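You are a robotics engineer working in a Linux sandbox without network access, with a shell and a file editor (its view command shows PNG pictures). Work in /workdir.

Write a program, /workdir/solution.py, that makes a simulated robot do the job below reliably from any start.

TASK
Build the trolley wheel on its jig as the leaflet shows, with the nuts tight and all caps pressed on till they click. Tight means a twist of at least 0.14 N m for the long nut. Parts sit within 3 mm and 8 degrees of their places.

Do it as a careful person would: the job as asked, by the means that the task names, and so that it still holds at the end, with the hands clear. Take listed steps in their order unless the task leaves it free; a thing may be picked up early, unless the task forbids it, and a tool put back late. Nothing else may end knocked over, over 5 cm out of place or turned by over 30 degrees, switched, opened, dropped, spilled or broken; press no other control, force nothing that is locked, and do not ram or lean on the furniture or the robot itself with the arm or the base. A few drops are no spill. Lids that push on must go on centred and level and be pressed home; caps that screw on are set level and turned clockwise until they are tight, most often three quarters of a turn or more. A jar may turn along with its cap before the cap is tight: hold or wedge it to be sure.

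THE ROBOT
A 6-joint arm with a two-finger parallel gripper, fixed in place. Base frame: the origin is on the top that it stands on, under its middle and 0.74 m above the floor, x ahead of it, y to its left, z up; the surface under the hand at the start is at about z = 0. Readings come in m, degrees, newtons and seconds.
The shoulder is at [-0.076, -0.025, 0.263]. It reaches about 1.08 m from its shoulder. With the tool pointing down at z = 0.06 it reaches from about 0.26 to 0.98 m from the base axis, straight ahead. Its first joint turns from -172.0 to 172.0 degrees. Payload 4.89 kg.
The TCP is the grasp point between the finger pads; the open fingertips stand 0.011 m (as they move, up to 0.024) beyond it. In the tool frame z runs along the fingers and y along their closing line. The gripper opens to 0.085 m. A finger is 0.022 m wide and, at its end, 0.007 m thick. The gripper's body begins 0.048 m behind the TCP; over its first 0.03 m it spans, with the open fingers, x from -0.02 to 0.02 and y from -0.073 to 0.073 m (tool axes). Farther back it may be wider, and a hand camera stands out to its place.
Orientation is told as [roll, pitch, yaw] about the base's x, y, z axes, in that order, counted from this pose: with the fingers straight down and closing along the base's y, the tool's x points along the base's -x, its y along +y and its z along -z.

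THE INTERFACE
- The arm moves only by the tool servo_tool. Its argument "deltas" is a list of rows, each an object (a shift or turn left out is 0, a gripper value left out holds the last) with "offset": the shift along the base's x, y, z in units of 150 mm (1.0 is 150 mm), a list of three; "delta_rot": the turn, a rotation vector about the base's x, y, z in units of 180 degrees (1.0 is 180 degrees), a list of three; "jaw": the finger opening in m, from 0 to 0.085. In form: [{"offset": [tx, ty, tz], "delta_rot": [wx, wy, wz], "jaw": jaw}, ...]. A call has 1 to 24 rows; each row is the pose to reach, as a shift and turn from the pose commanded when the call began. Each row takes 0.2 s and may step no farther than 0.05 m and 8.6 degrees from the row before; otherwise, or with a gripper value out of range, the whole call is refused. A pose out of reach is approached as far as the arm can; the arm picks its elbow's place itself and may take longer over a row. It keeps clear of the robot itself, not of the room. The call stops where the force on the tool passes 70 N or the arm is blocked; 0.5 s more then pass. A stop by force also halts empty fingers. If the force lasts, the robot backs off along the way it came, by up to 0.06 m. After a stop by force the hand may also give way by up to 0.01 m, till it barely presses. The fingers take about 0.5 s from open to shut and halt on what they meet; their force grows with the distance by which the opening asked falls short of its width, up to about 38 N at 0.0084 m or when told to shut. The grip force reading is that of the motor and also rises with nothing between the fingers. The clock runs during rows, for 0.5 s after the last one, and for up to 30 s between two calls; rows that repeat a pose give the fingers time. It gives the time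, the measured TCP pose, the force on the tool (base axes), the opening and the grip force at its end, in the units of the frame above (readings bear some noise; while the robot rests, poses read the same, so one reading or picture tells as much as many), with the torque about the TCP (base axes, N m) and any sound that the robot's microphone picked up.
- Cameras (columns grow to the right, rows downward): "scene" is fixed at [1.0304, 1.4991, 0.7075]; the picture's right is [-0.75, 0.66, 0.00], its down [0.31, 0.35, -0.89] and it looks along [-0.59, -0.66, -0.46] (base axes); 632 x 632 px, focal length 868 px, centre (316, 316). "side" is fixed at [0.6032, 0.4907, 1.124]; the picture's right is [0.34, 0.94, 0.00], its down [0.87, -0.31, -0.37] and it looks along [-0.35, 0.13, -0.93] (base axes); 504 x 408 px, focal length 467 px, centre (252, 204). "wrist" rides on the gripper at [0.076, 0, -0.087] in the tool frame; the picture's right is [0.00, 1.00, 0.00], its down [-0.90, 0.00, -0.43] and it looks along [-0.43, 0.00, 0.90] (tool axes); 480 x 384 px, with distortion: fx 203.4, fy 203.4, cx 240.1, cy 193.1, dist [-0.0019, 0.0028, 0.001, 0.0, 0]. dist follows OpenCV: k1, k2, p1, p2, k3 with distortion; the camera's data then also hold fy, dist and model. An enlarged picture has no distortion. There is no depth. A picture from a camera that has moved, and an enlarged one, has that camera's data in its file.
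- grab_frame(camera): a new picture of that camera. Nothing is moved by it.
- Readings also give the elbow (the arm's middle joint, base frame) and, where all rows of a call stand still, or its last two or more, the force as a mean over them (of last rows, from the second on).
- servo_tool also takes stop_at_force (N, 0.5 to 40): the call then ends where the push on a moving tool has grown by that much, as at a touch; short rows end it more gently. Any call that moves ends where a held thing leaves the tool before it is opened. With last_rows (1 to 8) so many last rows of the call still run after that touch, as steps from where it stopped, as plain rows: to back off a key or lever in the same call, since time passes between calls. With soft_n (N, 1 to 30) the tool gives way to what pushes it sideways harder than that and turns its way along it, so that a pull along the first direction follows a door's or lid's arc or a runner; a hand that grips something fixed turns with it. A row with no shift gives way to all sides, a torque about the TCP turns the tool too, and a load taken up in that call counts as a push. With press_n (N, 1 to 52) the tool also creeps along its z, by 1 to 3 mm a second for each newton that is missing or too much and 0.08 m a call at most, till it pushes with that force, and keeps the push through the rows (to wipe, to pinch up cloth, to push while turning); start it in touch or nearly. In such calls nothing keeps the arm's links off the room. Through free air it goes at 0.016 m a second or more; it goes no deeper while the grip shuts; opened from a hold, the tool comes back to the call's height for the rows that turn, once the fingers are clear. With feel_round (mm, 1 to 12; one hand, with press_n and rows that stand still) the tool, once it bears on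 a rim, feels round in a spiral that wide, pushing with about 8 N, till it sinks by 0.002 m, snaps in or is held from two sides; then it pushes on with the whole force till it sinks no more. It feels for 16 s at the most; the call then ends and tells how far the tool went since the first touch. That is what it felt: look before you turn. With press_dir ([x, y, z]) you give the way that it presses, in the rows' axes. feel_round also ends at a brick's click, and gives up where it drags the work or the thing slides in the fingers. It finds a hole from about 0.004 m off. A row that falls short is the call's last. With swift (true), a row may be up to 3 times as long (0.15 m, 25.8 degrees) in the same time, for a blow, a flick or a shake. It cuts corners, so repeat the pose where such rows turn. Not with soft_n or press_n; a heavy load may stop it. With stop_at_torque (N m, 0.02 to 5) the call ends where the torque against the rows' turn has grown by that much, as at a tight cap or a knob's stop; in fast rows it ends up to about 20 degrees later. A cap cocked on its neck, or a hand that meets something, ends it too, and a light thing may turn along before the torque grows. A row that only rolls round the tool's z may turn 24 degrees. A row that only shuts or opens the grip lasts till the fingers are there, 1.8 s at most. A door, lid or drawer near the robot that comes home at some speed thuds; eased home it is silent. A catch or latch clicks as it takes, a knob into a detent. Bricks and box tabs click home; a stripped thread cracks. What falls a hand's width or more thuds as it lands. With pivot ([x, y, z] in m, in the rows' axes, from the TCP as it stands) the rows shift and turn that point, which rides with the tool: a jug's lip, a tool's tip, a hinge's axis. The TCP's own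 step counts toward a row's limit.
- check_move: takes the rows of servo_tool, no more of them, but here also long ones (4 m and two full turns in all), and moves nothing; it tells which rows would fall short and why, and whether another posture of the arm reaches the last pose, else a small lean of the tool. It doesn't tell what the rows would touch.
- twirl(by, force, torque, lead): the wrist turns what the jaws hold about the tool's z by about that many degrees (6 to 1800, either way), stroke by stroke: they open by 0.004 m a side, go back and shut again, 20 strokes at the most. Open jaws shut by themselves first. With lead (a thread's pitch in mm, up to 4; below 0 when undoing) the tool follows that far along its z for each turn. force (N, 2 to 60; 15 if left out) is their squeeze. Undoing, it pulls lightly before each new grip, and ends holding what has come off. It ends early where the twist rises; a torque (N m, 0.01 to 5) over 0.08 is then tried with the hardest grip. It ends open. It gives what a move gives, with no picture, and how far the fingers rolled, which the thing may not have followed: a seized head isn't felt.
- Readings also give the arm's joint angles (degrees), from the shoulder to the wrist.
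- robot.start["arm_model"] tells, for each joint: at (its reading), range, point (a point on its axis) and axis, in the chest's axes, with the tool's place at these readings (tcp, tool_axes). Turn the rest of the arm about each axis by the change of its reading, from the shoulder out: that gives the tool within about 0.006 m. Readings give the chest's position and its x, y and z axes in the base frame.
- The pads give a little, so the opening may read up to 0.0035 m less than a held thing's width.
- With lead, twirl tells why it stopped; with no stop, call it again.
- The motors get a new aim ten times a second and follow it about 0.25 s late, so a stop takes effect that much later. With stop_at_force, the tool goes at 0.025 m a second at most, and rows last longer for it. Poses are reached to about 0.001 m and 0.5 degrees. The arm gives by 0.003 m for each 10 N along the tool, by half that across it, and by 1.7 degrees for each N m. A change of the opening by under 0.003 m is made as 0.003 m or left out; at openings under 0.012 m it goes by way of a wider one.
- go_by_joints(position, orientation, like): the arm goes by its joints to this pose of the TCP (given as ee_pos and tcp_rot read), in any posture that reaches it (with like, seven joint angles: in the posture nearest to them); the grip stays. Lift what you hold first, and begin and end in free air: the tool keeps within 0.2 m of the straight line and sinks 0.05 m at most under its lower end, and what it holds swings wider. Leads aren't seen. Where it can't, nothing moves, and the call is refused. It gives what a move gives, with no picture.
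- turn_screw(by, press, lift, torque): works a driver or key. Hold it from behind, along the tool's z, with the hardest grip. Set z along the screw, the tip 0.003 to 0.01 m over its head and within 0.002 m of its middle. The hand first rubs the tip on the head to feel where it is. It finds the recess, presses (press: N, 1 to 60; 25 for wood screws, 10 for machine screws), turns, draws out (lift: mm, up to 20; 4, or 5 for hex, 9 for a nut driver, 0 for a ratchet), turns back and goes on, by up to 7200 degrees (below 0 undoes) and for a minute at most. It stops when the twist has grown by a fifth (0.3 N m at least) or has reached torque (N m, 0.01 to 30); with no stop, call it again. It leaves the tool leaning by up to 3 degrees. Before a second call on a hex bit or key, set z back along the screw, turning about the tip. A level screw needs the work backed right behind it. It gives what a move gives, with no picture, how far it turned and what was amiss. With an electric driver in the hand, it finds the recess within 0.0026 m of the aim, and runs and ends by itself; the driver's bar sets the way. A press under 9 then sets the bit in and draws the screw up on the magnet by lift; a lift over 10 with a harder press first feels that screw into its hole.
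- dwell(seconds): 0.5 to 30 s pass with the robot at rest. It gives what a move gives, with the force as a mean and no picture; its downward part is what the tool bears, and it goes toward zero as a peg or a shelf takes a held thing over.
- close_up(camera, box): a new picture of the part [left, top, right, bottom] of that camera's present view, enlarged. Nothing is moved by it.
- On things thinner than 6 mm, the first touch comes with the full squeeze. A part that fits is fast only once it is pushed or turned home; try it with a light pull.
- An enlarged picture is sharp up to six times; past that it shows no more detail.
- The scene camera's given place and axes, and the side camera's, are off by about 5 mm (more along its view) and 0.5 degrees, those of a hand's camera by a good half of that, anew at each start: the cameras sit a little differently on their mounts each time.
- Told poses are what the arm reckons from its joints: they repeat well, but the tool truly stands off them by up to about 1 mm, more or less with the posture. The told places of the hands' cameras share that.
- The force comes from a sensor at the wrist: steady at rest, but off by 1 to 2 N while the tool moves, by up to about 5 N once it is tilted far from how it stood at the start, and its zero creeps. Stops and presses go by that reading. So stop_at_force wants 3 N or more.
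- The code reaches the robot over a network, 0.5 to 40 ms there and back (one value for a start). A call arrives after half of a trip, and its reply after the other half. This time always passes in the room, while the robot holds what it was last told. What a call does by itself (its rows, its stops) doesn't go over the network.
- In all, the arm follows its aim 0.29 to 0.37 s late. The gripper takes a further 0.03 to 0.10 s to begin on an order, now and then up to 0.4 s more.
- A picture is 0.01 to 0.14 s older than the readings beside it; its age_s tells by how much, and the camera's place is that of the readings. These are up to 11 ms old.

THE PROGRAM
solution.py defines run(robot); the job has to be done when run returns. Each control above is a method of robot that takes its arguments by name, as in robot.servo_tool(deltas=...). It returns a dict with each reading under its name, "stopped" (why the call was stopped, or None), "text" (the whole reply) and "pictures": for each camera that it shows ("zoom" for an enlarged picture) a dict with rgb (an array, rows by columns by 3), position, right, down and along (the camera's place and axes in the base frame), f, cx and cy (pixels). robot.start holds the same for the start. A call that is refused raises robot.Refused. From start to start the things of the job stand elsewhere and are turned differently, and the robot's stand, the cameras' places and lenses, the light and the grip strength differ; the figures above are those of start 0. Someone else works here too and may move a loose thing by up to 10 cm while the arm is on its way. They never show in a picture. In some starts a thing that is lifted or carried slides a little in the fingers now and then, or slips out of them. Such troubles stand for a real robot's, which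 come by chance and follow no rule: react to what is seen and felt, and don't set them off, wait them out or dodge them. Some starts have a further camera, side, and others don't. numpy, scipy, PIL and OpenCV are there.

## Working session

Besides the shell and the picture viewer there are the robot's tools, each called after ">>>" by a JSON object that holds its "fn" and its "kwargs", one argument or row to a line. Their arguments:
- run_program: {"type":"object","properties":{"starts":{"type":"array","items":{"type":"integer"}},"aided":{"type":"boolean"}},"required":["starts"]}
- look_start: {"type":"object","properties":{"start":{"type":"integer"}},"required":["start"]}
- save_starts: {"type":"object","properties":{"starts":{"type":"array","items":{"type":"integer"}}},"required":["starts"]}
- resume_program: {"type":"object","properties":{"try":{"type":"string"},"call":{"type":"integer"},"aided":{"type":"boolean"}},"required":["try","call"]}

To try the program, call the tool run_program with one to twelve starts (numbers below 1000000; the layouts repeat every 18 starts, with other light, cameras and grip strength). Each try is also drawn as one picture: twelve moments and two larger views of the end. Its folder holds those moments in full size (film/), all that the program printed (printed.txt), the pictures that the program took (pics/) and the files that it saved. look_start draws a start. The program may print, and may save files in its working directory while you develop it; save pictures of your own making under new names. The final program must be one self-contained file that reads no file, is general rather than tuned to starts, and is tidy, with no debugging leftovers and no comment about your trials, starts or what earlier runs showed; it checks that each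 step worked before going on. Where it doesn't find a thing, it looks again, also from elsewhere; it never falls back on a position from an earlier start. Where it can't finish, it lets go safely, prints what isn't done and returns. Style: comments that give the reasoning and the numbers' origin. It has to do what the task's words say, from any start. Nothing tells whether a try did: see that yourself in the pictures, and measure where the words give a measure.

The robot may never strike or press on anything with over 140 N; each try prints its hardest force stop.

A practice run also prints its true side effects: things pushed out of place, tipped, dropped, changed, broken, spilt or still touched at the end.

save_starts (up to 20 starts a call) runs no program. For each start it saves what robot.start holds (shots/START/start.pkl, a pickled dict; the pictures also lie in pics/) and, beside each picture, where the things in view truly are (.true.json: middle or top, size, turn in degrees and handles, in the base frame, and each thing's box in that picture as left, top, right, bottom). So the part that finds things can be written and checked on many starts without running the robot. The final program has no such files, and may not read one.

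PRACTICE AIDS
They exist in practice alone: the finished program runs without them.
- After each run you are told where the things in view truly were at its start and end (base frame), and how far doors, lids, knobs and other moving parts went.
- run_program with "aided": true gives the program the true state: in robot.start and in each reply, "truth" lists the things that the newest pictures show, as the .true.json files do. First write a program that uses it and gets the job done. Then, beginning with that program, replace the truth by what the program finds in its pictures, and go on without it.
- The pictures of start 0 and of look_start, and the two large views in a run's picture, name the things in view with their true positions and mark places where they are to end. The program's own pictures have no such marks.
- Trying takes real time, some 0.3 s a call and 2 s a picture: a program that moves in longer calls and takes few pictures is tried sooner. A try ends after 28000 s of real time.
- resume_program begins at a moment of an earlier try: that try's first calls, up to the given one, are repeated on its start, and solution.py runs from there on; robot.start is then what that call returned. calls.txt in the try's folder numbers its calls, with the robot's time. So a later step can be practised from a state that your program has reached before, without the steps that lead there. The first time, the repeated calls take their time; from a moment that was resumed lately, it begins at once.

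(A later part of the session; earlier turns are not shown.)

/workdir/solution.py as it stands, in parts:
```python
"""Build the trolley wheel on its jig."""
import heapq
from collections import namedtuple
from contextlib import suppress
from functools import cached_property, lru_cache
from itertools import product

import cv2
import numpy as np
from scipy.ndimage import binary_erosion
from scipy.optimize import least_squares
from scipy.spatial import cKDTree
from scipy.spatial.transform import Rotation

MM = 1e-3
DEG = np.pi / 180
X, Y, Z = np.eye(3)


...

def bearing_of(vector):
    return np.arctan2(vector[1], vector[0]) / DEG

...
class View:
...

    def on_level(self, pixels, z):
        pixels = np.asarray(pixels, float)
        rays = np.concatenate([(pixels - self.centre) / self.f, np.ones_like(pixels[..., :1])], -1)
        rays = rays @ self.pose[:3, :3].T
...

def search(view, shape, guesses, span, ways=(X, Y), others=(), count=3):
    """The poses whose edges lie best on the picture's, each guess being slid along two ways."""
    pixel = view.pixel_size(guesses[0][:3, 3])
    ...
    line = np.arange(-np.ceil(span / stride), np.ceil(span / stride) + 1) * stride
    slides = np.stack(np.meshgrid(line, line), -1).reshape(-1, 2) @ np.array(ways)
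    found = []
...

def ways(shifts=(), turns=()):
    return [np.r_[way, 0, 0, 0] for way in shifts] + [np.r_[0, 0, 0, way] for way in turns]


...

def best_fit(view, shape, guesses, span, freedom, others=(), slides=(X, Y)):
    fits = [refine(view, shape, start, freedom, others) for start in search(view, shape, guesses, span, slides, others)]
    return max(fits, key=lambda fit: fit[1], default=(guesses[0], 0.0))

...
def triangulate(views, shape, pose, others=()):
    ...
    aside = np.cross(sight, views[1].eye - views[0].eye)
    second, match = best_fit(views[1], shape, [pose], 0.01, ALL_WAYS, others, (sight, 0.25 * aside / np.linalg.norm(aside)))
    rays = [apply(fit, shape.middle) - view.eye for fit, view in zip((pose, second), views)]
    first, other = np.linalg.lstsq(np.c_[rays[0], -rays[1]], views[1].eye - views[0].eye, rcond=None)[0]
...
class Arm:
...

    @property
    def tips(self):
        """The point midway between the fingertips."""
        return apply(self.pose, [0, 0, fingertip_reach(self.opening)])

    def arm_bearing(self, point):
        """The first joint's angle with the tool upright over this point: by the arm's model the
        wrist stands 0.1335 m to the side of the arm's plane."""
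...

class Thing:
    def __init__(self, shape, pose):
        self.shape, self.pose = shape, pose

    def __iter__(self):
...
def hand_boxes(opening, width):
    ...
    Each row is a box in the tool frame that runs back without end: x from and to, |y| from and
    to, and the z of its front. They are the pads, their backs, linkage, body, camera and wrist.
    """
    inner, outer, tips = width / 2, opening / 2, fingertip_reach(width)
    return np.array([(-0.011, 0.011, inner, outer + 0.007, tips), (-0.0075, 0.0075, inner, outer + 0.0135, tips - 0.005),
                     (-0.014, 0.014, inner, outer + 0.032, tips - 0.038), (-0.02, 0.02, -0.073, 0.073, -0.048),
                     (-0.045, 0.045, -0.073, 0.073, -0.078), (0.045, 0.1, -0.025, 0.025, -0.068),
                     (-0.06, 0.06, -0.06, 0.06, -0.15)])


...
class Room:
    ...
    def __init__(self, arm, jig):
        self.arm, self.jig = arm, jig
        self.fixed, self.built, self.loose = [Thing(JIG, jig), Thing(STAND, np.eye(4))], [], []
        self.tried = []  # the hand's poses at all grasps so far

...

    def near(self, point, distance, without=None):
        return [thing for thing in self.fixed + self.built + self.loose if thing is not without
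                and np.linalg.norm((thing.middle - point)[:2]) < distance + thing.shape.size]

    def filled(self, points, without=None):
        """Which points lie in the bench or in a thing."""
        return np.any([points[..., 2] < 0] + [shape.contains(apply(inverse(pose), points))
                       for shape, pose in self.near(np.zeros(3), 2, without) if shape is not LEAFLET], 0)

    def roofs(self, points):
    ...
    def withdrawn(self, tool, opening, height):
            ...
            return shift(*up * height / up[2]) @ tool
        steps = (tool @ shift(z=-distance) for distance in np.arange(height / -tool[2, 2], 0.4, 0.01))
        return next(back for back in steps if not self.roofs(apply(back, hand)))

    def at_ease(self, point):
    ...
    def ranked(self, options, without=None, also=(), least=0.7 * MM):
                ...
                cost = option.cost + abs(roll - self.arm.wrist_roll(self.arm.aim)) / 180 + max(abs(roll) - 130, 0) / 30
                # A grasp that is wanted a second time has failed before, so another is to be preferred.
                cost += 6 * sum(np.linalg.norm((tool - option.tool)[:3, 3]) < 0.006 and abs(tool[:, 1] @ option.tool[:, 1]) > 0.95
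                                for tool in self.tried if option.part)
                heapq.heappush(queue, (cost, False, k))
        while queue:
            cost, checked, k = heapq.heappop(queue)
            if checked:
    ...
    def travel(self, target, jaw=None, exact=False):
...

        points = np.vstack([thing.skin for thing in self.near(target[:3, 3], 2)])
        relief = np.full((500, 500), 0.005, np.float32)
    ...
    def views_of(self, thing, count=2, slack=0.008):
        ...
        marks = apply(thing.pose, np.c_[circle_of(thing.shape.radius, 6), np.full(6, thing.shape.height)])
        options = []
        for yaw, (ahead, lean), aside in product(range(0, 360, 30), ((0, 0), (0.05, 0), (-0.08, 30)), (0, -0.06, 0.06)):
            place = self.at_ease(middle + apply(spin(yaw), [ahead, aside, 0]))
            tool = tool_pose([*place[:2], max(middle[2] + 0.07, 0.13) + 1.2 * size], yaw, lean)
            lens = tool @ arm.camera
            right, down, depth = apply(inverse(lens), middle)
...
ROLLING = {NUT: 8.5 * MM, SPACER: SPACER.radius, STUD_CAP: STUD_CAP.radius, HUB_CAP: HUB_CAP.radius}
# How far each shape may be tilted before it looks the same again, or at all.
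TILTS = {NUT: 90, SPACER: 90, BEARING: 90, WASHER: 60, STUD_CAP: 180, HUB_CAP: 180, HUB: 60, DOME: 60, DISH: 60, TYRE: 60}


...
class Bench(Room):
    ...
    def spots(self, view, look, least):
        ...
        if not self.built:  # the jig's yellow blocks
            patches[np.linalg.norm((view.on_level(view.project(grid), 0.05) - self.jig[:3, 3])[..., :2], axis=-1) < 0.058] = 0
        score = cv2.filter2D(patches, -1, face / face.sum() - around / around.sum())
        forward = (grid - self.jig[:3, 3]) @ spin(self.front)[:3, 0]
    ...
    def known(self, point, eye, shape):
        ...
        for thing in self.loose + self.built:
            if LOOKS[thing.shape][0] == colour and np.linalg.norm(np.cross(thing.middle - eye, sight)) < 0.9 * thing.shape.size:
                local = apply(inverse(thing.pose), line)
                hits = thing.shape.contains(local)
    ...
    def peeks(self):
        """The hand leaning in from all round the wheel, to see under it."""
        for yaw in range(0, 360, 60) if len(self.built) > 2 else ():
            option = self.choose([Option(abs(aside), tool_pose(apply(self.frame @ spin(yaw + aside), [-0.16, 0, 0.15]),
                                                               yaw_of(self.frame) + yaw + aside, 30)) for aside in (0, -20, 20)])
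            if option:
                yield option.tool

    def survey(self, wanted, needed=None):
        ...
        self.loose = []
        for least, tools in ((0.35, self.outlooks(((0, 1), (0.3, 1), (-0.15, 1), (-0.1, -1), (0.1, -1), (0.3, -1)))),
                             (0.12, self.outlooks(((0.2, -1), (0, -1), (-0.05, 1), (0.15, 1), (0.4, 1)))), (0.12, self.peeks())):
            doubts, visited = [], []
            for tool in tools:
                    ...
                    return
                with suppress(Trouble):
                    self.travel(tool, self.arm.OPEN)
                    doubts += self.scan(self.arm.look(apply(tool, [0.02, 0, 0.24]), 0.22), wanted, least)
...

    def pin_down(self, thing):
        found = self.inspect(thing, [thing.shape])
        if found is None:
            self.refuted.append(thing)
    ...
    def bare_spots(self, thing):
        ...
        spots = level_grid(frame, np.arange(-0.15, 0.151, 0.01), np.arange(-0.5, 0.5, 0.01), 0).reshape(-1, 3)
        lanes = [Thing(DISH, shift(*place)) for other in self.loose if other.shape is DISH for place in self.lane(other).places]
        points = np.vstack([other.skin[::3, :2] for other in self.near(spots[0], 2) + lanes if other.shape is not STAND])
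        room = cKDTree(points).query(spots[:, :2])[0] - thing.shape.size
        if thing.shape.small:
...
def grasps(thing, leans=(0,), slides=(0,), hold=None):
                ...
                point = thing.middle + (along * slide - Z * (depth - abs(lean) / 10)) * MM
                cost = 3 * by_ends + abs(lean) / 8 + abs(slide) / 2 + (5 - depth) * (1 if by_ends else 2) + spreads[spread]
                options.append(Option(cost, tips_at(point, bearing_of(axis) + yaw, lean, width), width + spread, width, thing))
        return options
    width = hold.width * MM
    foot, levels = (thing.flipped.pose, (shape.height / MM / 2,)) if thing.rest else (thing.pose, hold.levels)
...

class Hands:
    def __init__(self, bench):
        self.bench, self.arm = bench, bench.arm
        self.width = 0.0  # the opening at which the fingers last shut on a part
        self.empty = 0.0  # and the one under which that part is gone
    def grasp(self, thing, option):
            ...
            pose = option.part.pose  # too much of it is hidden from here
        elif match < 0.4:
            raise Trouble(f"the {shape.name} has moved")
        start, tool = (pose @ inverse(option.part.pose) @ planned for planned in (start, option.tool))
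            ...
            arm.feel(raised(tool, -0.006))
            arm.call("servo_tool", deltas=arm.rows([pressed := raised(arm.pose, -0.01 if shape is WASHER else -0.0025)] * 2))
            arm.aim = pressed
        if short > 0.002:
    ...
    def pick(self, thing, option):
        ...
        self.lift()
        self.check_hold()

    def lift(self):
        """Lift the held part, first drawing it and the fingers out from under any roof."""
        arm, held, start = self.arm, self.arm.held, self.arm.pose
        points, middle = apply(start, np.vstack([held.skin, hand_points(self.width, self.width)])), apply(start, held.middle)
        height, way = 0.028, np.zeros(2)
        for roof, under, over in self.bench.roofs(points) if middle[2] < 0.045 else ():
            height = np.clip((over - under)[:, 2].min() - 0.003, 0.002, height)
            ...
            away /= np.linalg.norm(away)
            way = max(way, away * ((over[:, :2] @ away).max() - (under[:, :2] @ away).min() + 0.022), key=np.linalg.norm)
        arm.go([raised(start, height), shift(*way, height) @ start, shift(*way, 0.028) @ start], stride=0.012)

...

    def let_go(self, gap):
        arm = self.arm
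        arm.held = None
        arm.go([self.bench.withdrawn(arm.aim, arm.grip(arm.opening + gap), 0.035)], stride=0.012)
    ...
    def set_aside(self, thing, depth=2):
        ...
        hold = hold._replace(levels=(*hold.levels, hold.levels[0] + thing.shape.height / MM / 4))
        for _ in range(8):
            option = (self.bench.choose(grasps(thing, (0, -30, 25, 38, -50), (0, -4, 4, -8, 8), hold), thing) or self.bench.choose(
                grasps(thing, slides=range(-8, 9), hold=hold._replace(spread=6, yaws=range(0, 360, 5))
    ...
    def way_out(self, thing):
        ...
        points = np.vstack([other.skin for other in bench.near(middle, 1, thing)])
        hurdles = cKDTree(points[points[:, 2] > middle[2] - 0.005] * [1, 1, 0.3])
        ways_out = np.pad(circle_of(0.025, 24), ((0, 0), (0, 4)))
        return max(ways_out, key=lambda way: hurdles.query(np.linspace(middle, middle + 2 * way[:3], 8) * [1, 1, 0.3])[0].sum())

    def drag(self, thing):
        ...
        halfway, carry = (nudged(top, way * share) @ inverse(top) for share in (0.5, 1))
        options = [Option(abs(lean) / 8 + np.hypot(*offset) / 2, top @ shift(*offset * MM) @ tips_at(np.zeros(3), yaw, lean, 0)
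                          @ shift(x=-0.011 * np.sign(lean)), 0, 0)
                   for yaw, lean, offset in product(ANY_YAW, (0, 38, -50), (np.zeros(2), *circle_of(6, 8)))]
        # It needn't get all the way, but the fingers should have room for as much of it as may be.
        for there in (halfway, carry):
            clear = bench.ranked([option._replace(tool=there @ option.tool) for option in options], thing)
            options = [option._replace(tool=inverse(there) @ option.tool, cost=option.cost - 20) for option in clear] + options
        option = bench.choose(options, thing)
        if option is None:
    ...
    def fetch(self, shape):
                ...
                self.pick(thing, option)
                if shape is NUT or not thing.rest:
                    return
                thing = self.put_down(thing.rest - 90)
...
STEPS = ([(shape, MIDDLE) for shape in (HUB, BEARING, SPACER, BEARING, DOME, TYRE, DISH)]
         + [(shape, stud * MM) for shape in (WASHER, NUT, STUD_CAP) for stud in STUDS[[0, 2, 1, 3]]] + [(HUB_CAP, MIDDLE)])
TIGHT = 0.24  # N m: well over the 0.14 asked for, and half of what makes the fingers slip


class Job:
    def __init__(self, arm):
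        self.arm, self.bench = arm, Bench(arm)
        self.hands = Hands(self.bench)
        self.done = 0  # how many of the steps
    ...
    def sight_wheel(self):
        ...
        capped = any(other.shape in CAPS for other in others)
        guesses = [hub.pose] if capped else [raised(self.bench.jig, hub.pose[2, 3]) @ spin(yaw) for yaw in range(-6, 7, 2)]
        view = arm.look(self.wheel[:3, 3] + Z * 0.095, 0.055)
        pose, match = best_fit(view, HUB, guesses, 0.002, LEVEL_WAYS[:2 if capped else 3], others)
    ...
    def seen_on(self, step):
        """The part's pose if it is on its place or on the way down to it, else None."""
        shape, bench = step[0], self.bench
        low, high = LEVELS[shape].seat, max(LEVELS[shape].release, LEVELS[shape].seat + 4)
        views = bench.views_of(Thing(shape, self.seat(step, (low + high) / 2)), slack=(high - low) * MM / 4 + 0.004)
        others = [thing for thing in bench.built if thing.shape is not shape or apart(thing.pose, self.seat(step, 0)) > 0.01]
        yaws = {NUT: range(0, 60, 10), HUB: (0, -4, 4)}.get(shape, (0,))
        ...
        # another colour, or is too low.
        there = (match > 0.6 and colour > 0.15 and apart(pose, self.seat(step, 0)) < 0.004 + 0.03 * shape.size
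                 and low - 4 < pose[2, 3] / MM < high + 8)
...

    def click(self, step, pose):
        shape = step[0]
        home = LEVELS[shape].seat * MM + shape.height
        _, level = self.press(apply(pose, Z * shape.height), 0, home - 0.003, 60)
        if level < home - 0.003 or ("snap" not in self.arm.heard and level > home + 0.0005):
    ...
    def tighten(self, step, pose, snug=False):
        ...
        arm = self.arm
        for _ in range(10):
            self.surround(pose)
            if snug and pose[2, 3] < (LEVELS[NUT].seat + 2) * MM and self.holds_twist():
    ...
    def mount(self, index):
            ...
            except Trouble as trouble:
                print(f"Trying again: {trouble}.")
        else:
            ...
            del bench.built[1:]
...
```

```bash
cd /workdir && cp -r src src_049 && cd dev && python3 - <<'E'
from ed import *
sub(T,'"""Build the trolley wheel on its jig."""','''"""Build the trolley wheel on its jig.

The leaflet's order is: hub, bearing, spacer, bearing, lower rim half, tyre, upper rim half, four
washers, four long nuts, four stud caps and the hub cap.

The cameras give no depth, and the parts have about a millimetre of play. So every part has a model
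of its edges, which is fitted to close-ups from the hand camera, and that camera is first calibrated
on the jig. Colours only tell where to look. The same models keep the hand clear of all it isn't
meant to touch.

For each step the part is measured on the bench, again just before the fingers shut, in the fingers
and on the wheel. It is threaded on by feel. Bearings are checked by touch, nuts by their twist and
caps by their click. Whatever goes wrong raises a Trouble: the hand then frees itself, looks over
the wheel and the bench, and goes on from what it finds there.

Lengths are in metres and angles in degrees, except where a table says mm; rotation vectors are in
radians. Heights count from the bench, which is at z = 0.
"""''')
sub(T,'''def bearing_of(vector):
    return''','''def heading(vector):
    """The direction of a vector as seen from above."""
    return''')
import re,glob
for f in glob.glob(P+'*.py'):
    s=open(f).read(); s=s.replace('bearing_of(','heading(').replace('arm_bearing(','plane_yaw('); open(f,'w').write(s)

sub(V,'''    second, match = best_fit(views[1], shape, [pose], 0.01, ALL_WAYS, others, (sight, 0.25 * aside / np.linalg.norm(aside)))
''','''    aside *= 0.25 / np.linalg.norm(aside)  # across both lines of sight it is off far less
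    second, match = best_fit(views[1], shape, [pose], 0.01, ALL_WAYS, others, (sight, aside))
''')
sub(V,'''def ways(shifts=(), turns=()):
''','''def ways(shifts=(), turns=()):
    """Rows of freedom for a fit."""
''')
sub(V,'''def best_fit(view, shape, guesses, span, freedom, others=(), slides=(X, Y)):
''','''def best_fit(view, shape, guesses, span, freedom, others=(), slides=(X, Y)):
    """The best pose within a span of the guesses, and its match. The others may hide edges."""
''')
sub(V,"def search(view, shape, guesses, span, ways=(X, Y), others=(), count=3):","def search(view, shape, guesses, span, axes=(X, Y), others=(), count=3):")
sub(V,"each guess being slid along two ways","each guess being slid along two axes")
sub(V,"@ np.array(ways)","@ np.array(axes)")
sub(V,'''    def on_level(self, pixels, z):
''','''    def on_level(self, pixels, z):
        """Where the pixels' lines of sight come to this height."""
''')

sub(B,'''    return np.array([(-0.011, 0.011, inner, outer + 0.007, tips), (-0.0075, 0.0075, inner, outer + 0.0135, tips - 0.005),
                     (-0.014, 0.014, inner, outer + 0.032, tips - 0.038), (-0.02, 0.02, -0.073, 0.073, -0.048),
                     (-0.045, 0.045, -0.073, 0.073, -0.078), (0.045, 0.1, -0.025, 0.025, -0.068),
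                     (-0.06, 0.06, -0.06, 0.06, -0.15)])
''','''    return np.array([(-0.011, 0.011, inner, outer + 0.007, tips),  # pads
                     (-0.0075, 0.0075, inner, outer + 0.0135, tips - 0.005),  # their backs
                     (-0.014, 0.014, inner, outer + 0.032, tips - 0.038),  # linkage
                     (-0.02, 0.02, -0.073, 0.073, -0.048), (-0.045, 0.045, -0.073, 0.073, -0.078),  # body
                     (0.045, 0.1, -0.025, 0.025, -0.068),  # camera
                     (-0.06, 0.06, -0.06, 0.06, -0.15)])  # wrist
''')
sub(B,"to, and the z of its front. They are the pads, their backs, linkage, body, camera and wrist.",
      "to, and the z of its front. The sizes are from the gripper's data and from pictures of it.")
sub(B,'''        self.fixed, self.built, self.loose = [Thing(JIG, jig), Thing(STAND, np.eye(4))], [], []
''','''        self.fixed = [Thing(JIG, jig), Thing(STAND, np.eye(4))]  # then the rack and the leaflet
        self.built, self.loose = [], []
''')
sub(B,'''                # A grasp that is wanted a second time has failed before, so another is to be preferred.
                cost += 6 * sum(np.linalg.norm((tool - option.tool)[:3, 3]) < 0.006 and abs(tool[:, 1] @ option.tool[:, 1]) > 0.95
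                                for tool in self.tried if option.part)
''','''                if option.part:  # a grasp that is wanted a second time has failed, so another is better
                    cost += 6 * sum(np.linalg.norm((tool - option.tool)[:3, 3]) < 0.006
                                    and abs(tool[:, 1] @ option.tool[:, 1]) > 0.95 for tool in self.tried)
''')
sub(B,'''        while queue:
            cost, checked''','''        while queue:  # the clearance is slow to work out, so only the leading option gets it
            cost, checked''')
sub(B,'''TILTS = {NUT: 90, SPACER: 90, BEARING: 90, WASHER: 60, STUD_CAP: 180, HUB_CAP: 180, HUB: 60, DOME: 60, DISH: 60, TYRE: 60}
''','''TILTS = dict.fromkeys(LOOKS, 60) | {NUT: 90, SPACER: 90, BEARING: 90, STUD_CAP: 180, HUB_CAP: 180}
''')
sub(B,"# How far each shape may be tilted before it looks the same again, or at all.","# How far each shape may be found tilted: propped on something, on its side or on its head.")
sub(B,'''            patches[np.linalg.norm((view.on_level(view.project(grid), 0.05) - self.jig[:3, 3])[..., :2], axis=-1) < 0.058] = 0
''','''            from_jig = view.on_level(view.project(grid), 0.05) - self.jig[:3, 3]
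            patches[np.linalg.norm(from_jig[..., :2], axis=-1) < 0.058] = 0
''')
sub(B,'''            if LOOKS[thing.shape][0] == colour and np.linalg.norm(np.cross(thing.middle - eye, sight)) < 0.9 * thing.shape.size:
''','''            beside = np.linalg.norm(np.cross(thing.middle - eye, sight))
            if LOOKS[thing.shape][0] == colour and beside < 0.9 * thing.shape.size:
''')
cut(B,'''            option = self.choose([Option(abs(aside), tool_pose(apply(self.frame @ spin(yaw + aside)''','''            if option:
                yield option.tool''','''            option = self.choose([Option(abs(aside), self.frame @ spin(yaw + aside) @ tool_pose([-0.16, 0, 0.15], 0, 30))
                                  for aside in (0, -20, 20)])
''')
sub(B,'''        for yaw in range(0, 360, 60) if len(self.built) > 2 else ():
            option = self.choose([Option(abs(aside), self.frame @ spin(yaw + aside) @ tool_pose([-0.16, 0, 0.15], 0, 30))
                                  for aside in (0, -20, 20)])
''','''        leaning = tool_pose([-0.16, 0, 0.15], 0, 30)
        for yaw in range(0, 360, 60) if len(self.built) > 2 else ():  # from the lower rim half on
            option = self.choose([Option(abs(off), self.frame @ spin(yaw + off) @ leaning) for off in (0, -20, 20)])
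''')
cut(B,'''        for least, tools in ((0.35, self.outlooks''','''            doubts, visited = [], []''','''        rounds = ((0.35, self.outlooks(((0, 1), (0.3, 1), (-0.15, 1), (-0.1, -1), (0.1, -1), (0.3, -1)))),
                  (0.12, self.outlooks(((0.2, -1), (0, -1), (-0.05, 1), (0.15, 1), (0.4, 1)))),
                  (0.12, self.peeks()))
        for least, tools in rounds:
''')
sub(B,'''        lanes = [Thing(DISH, shift(*place)) for other in self.loose if other.shape is DISH for place in self.lane(other).places]
        points = np.vstack([other.skin[::3, :2] for other in self.near(spots[0], 2) + lanes if other.shape is not STAND])
''','''        taken = self.things + [Thing(DISH, shift(*place)) for other in self.loose if other.shape is DISH
                               for place in self.lane(other).places]
        points = np.vstack([other.skin[::3, :2] for other in taken if other.shape is not STAND])
''')
sub(B,'''    def near(self, point, distance, without=None):
        return [thing for thing in self.fixed + self.built + self.loose if thing is not without
''','''    @property
    def things(self):
        return self.fixed + self.built + self.loose

    def near(self, point, distance, without=None):
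        return [thing for thing in self.things if thing is not without
''')
sub(B,'''        return np.any([points[..., 2] < 0] + [shape.contains(apply(inverse(pose), points))
                       for shape, pose in self.near(np.zeros(3), 2, without) if shape is not LEAFLET], 0)
''','''        inside = [thing.shape.contains(apply(inverse(thing.pose), points))
                  for thing in self.things if thing is not without and thing.shape is not LEAFLET]
        return np.any([points[..., 2] < 0, *inside], 0)
''')
sub(B,"for thing in self.near(target[:3, 3], 2)])","for thing in self.things])")
sub(B,'''class Thing:
''','''class Thing:
    """A shape at a pose."""

''')
sub(B,'''    def pin_down(self, thing):
''','''    def pin_down(self, thing):
        """Measure a thing anew before it is touched; someone may have moved it."""
''')

cut(H,'''                cost = 3 * by_ends + abs(lean) / 8''','''        return options
    width''','''                tool = tips_at(point, heading(axis) + yaw, lean, width)
                cost = (8 - depth if by_ends else 10 - 2 * depth) + abs(lean) / 8 + abs(slide) / 2 + spreads[spread]
                options.append(Option(cost, tool, width + spread, width, thing))
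''')
sub(H,'''            arm.call("servo_tool", deltas=arm.rows([pressed := raised(arm.pose, -0.01 if shape is WASHER else -0.0025)] * 2))
''','''            pressed = raised(arm.pose, -0.01 if shape is WASHER else -0.0025)
            arm.call("servo_tool", deltas=arm.rows([pressed] * 2))
''')
sub(H,'''        points, middle = apply(start, np.vstack([held.skin, hand_points(self.width, self.width)])), apply(start, held.middle)
        height, way = 0.028, np.zeros(2)
''','''        points = apply(start, np.vstack([held.skin, hand_points(self.width, self.width)]))
        middle, way = apply(start, held.middle), np.zeros(2)
        height = clear = 0.028  # over the rack's posts and the small parts
''')
sub(H,'''            way = max(way, away * ((over[:, :2] @ away).max() - (under[:, :2] @ away).min() + 0.022), key=np.linalg.norm)
''','''            overhang = (over[:, :2] @ away).max() - (under[:, :2] @ away).min()
            way = max(way, away * (overhang + 0.022), key=np.linalg.norm)
''')
sub(H,"shift(*way, 0.028) @ start","shift(*way, clear) @ start")
cut(H,'''        note("   held d"''','''        if match < 0.4:
            raise Trouble(f"the {shape.name} can't''','''        note("   held d", np.round(arm.pose[:3, :3].T @ (apply(pose, shape.middle) - apply(expected, shape.middle)) * 1e3, 1), "rot", np.round(arm.pose[:3, :3].T @ step_between(expected, pose)[3:] / DEG, 1), "w %.1f" % (arm.opening * 1e3))
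''')
cut(H,'''        for _ in range(8):
            option = (self.bench.choose(grasps(thing, (0, -30''','''            if option:
                self.pick(thing, option)
                return self.put_down''','''        snug = hold._replace(spread=6, yaws=hold.yaws if thing.shape is NUT else range(0, 360, 5))
        for _ in range(8):
            option = (self.bench.choose(grasps(thing, (0, -30, 25, 38, -50), (0, -4, 4, -8, 8), hold), thing)
                      or self.bench.choose(grasps(thing, slides=range(-8, 9), hold=snug), thing))
''')
sub(H,'''        hurdles = cKDTree(points[points[:, 2] > middle[2] - 0.005] * [1, 1, 0.3])
        ways_out = np.pad(circle_of(0.025, 24), ((0, 0), (0, 4)))
        return max(ways_out, key=lambda way: hurdles.query(np.linspace(middle, middle + 2 * way[:3], 8) * [1, 1, 0.3])[0].sum())
''','''        squash = [1, 1, 0.3]  # what hangs overhead hinders the hand, too
        hurdles = cKDTree(points[points[:, 2] > middle[2] - 0.005] * squash)
        return max(np.pad(circle_of(0.025, 24), ((0, 0), (0, 4))),
                   key=lambda way: hurdles.query(np.linspace(middle, middle + 2 * way[:3], 8) * squash)[0].sum())
''')
sub(H,'''        options = [Option(abs(lean) / 8 + np.hypot(*offset) / 2, top @ shift(*offset * MM) @ tips_at(np.zeros(3), yaw, lean, 0)
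                          @ shift(x=-0.011 * np.sign(lean)), 0, 0)
                   for yaw, lean, offset in product(ANY_YAW, (0, 38, -50), (np.zeros(2), *circle_of(6, 8)))]
''','''        options = []
        for yaw, lean, offset in product(ANY_YAW, (0, 38, -50), (np.zeros(2), *circle_of(6, 8))):
            tool = top @ tips_at([*offset * MM, 0], yaw, lean, 0) @ shift(x=-0.011 * np.sign(lean))
            options.append(Option(abs(lean) / 8 + np.hypot(*offset) / 2, tool, 0, 0))
''')
sub(H,'''            options = [option._replace(tool=inverse(there) @ option.tool, cost=option.cost - 20) for option in clear] + options
''','''            options += [option._replace(tool=inverse(there) @ option.tool, cost=option.cost - 20) for option in clear]
''')
sub(H,'''class Hands:
''','''class Hands:
    """Takes parts from the bench however they lie, and sets them down again."""

''')
sub(H,'''    def let_go(self, gap):
''','''    def let_go(self, gap):
        """Open by so much and come up clear."""
''')
sub(H,'''        try:
            self.check_hold()
        except Trouble:
            if arm.opening < self.empty:
''','''        try:
            self.check_hold()
        except Trouble:  # what is felt but not seen is still set down
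            if arm.opening < self.empty:
''')
sub(H,'''                if shape is NUT or not thing.rest:
''','''                if shape is NUT or not thing.rest:  # a lying nut goes straight onto its stud
''')

sub(J,'''         + [(shape, stud * MM) for shape in (WASHER, NUT, STUD_CAP) for stud in STUDS[[0, 2, 1, 3]]] + [(HUB_CAP, MIDDLE)])
''','''         + [(shape, stud * MM) for shape in (WASHER, NUT, STUD_CAP) for stud in STUDS[[0, 2, 1, 3]]]  # crosswise
         + [(HUB_CAP, MIDDLE)])
''')
sub(J,'''        guesses = [hub.pose] if capped else [raised(self.bench.jig, hub.pose[2, 3]) @ spin(yaw) for yaw in range(-6, 7, 2)]
''','''        centred = raised(self.bench.jig, hub.pose[2, 3])
        guesses = [hub.pose] if capped else [centred @ spin(yaw) for yaw in range(-6, 7, 2)]
''')
sub(J,'''        shape, bench = step[0], self.bench
        low, high''','''        shape, bench, place = step[0], self.bench, self.seat(step, 0)
        low, high''')
sub(J,"apart(thing.pose, self.seat(step, 0)) > 0.01]","apart(thing.pose, place) > 0.01]")
sub(J,"apart(pose, self.seat(step, 0)) < 0.004","apart(pose, place) < 0.004")
sub(J,'''class Job:
''','''class Job:
    """Works through the steps; each is a shape and its place off the wheel's axis."""

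''')
sub(J,'''    def click(self, step, pose):
''','''    def click(self, step, pose):
        """Press a cap home with the shut fingers. It has to be heard, or be felt to sit that low;
        fingers that get 3 mm lower still have missed it."""
''')
sub(J,'''        for _ in range(10):
            self.surround(pose)''','''        for _ in range(10):  # the M8 thread takes it down by 1.25 mm a turn
            self.surround(pose)''')
sub(J,'''        unchecked = steps[:3]
''','''        unchecked = steps[:3]  # the fourth was the last to be tightened
''')
sub(J,'''                print(f"Trying again: {trouble}.")
                self.hands.free()
''','''                print(f"Trying again: {trouble}.")
                with suppress(Trouble):
                    self.hands.free()
''')
sub(J,'''def run(robot):
    arm, job = Arm(robot), None
    try:
        job = Job(arm)
''','''def begin(arm):
    """Find the jig and the rack, in a second and a third go if need be."""
    for _ in range(2):
        try:
            return Job(arm)
        except Trouble as trouble:
            print(f"Trying again: {trouble}.")
    return Job(arm)


def run(robot):
    arm, job = Arm(robot), None
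    try:
        job = begin(arm)
''')
sub(J,'''    with suppress(Trouble):
        arm.go([raised(arm.aim, max(0.25''','''    with suppress(Trouble):  # the hand ends well clear of the wheel
        arm.go([raised(arm.aim, max(0.25''')
sub(B,'''        steps = (tool @ shift(z=-distance) for distance in np.arange(height / -tool[2, 2], 0.4, 0.01))
        return next(back for back in steps if not self.roofs(apply(back, hand)))
''','''        steps = [tool @ shift(z=height / tool[2, 2] - farther) for farther in np.arange(0, 0.3, 0.01)]
        return next((back for back in steps if not self.roofs(apply(back, hand))), steps[0])
''')
E
cd /workdir; dev/final.sh; awk 'length>120{print NR": "length": "$0}' solution.py
cat > dev/lint.py <<'E'
import ast,collections
src=open('/workdir/solution.py').read(); t=ast.parse(src)
loads=collections.Counter(n.id for n in ast.walk(t) if isinstance(n,ast.Name) and isinstance(n.ctx,ast.Load))
attrs=collections.Counter(n.attr for n in ast.walk(t) if isinstance(n,ast.Attribute) and isinstance(n.ctx,ast.Load))
import builtins
defined=set(dir(builtins))
for n in ast.walk(t):
    if isinstance(n,(ast.FunctionDef,ast.ClassDef)):
        defined.add(n.name)
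        if not loads[n.name] and not attrs[n.name] and not n.name.startswith('__'): print('unused def',n.name)
    if isinstance(n,ast.alias):
        k=n.asname or n.name; defined.add(k)
        if not loads[k]: print('unused import',k)
    if isinstance(n,ast.Name) and isinstance(n.ctx,ast.Store): defined.add(n.id)
    if isinstance(n,ast.arg): defined.add(n.arg)
    if isinstance(n,ast.Attribute) and isinstance(n.ctx,ast.Store) and not attrs[n.attr]: print('unused attr',n.attr)
    if isinstance(n,ast.FunctionDef):
        st={m.id for m in ast.walk(n) if isinstance(m,ast.Name) and isinstance(m.ctx,ast.Store)}|{a.arg for a in n.args.args}
        ld={m.id for m in ast.walk(n) if isinstance(m,ast.Name) and isinstance(m.ctx,ast.Load)}
        if st-ld-{'_','self'}: print(n.name,'unused',st-ld-{'_','self'})
print('undefined',set(loads)-defined)
for n in t.body:
    if isinstance(n,ast.Assign):
        for m in ast.walk(n.targets[0]):
            if isinstance(m,ast.Name) and not loads[m.id]: print('unused global',m.id)
E
python3 dev/lint.py; grep -nE "trace|note\(|open\(|start [0-9]|trial|earlier run" solution.py; wc solution.py
cd dev; python3 - <<'E'
from lib import *
b=bench_of('049_start37',8); b.arm.camera=shift(0.076,0,-0.087)
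print([np.round(s,3) for s in b.bare_spots(Thing(SPACER,shift(0.13,0.7,0)))]); print([fmt(p) for p in b.peeks()])
t=[t for t in b.loose if t.shape is NUT][0]; print(len(grasps(t,(0,-30),(0,4))),Hands(b).way_out(t)); print(fmt(b.withdrawn(tool_pose([0.2,0.38,0.02],90,45),0.03,0.035)))
E
```

```text
undefined {'refusal', 'trouble'}
  1948  13150 103856 solution.py
[array([0.283, 0.83 , 0.   ]), array([0.142, 0.701, 0.   ]), array([0.29, 0.29, 0.  ]), array([0.162, 0.801, 0.   ])]
['[200.4, 340.4, 150.0] yaw 89.7 tilt 150.0', '[339.3, 419.8, 150.0] yaw -210.3 tilt 150.0', '[340.0, 579.8, 150.0] yaw -150.3 tilt 150.0', '[201.8, 660.4, 150.0] yaw -90.3 tilt 150.0', '[62.9, 581.0, 150.0] yaw -30.3 tilt 150.0', '[62.2, 421.0, 150.0] yaw 29.7 tilt 150.0']
80 [0.025 0.    0.    0.    0.    0.   ]
[200.0, 345.0, 55.0] yaw 90.0 tilt 135.0
```

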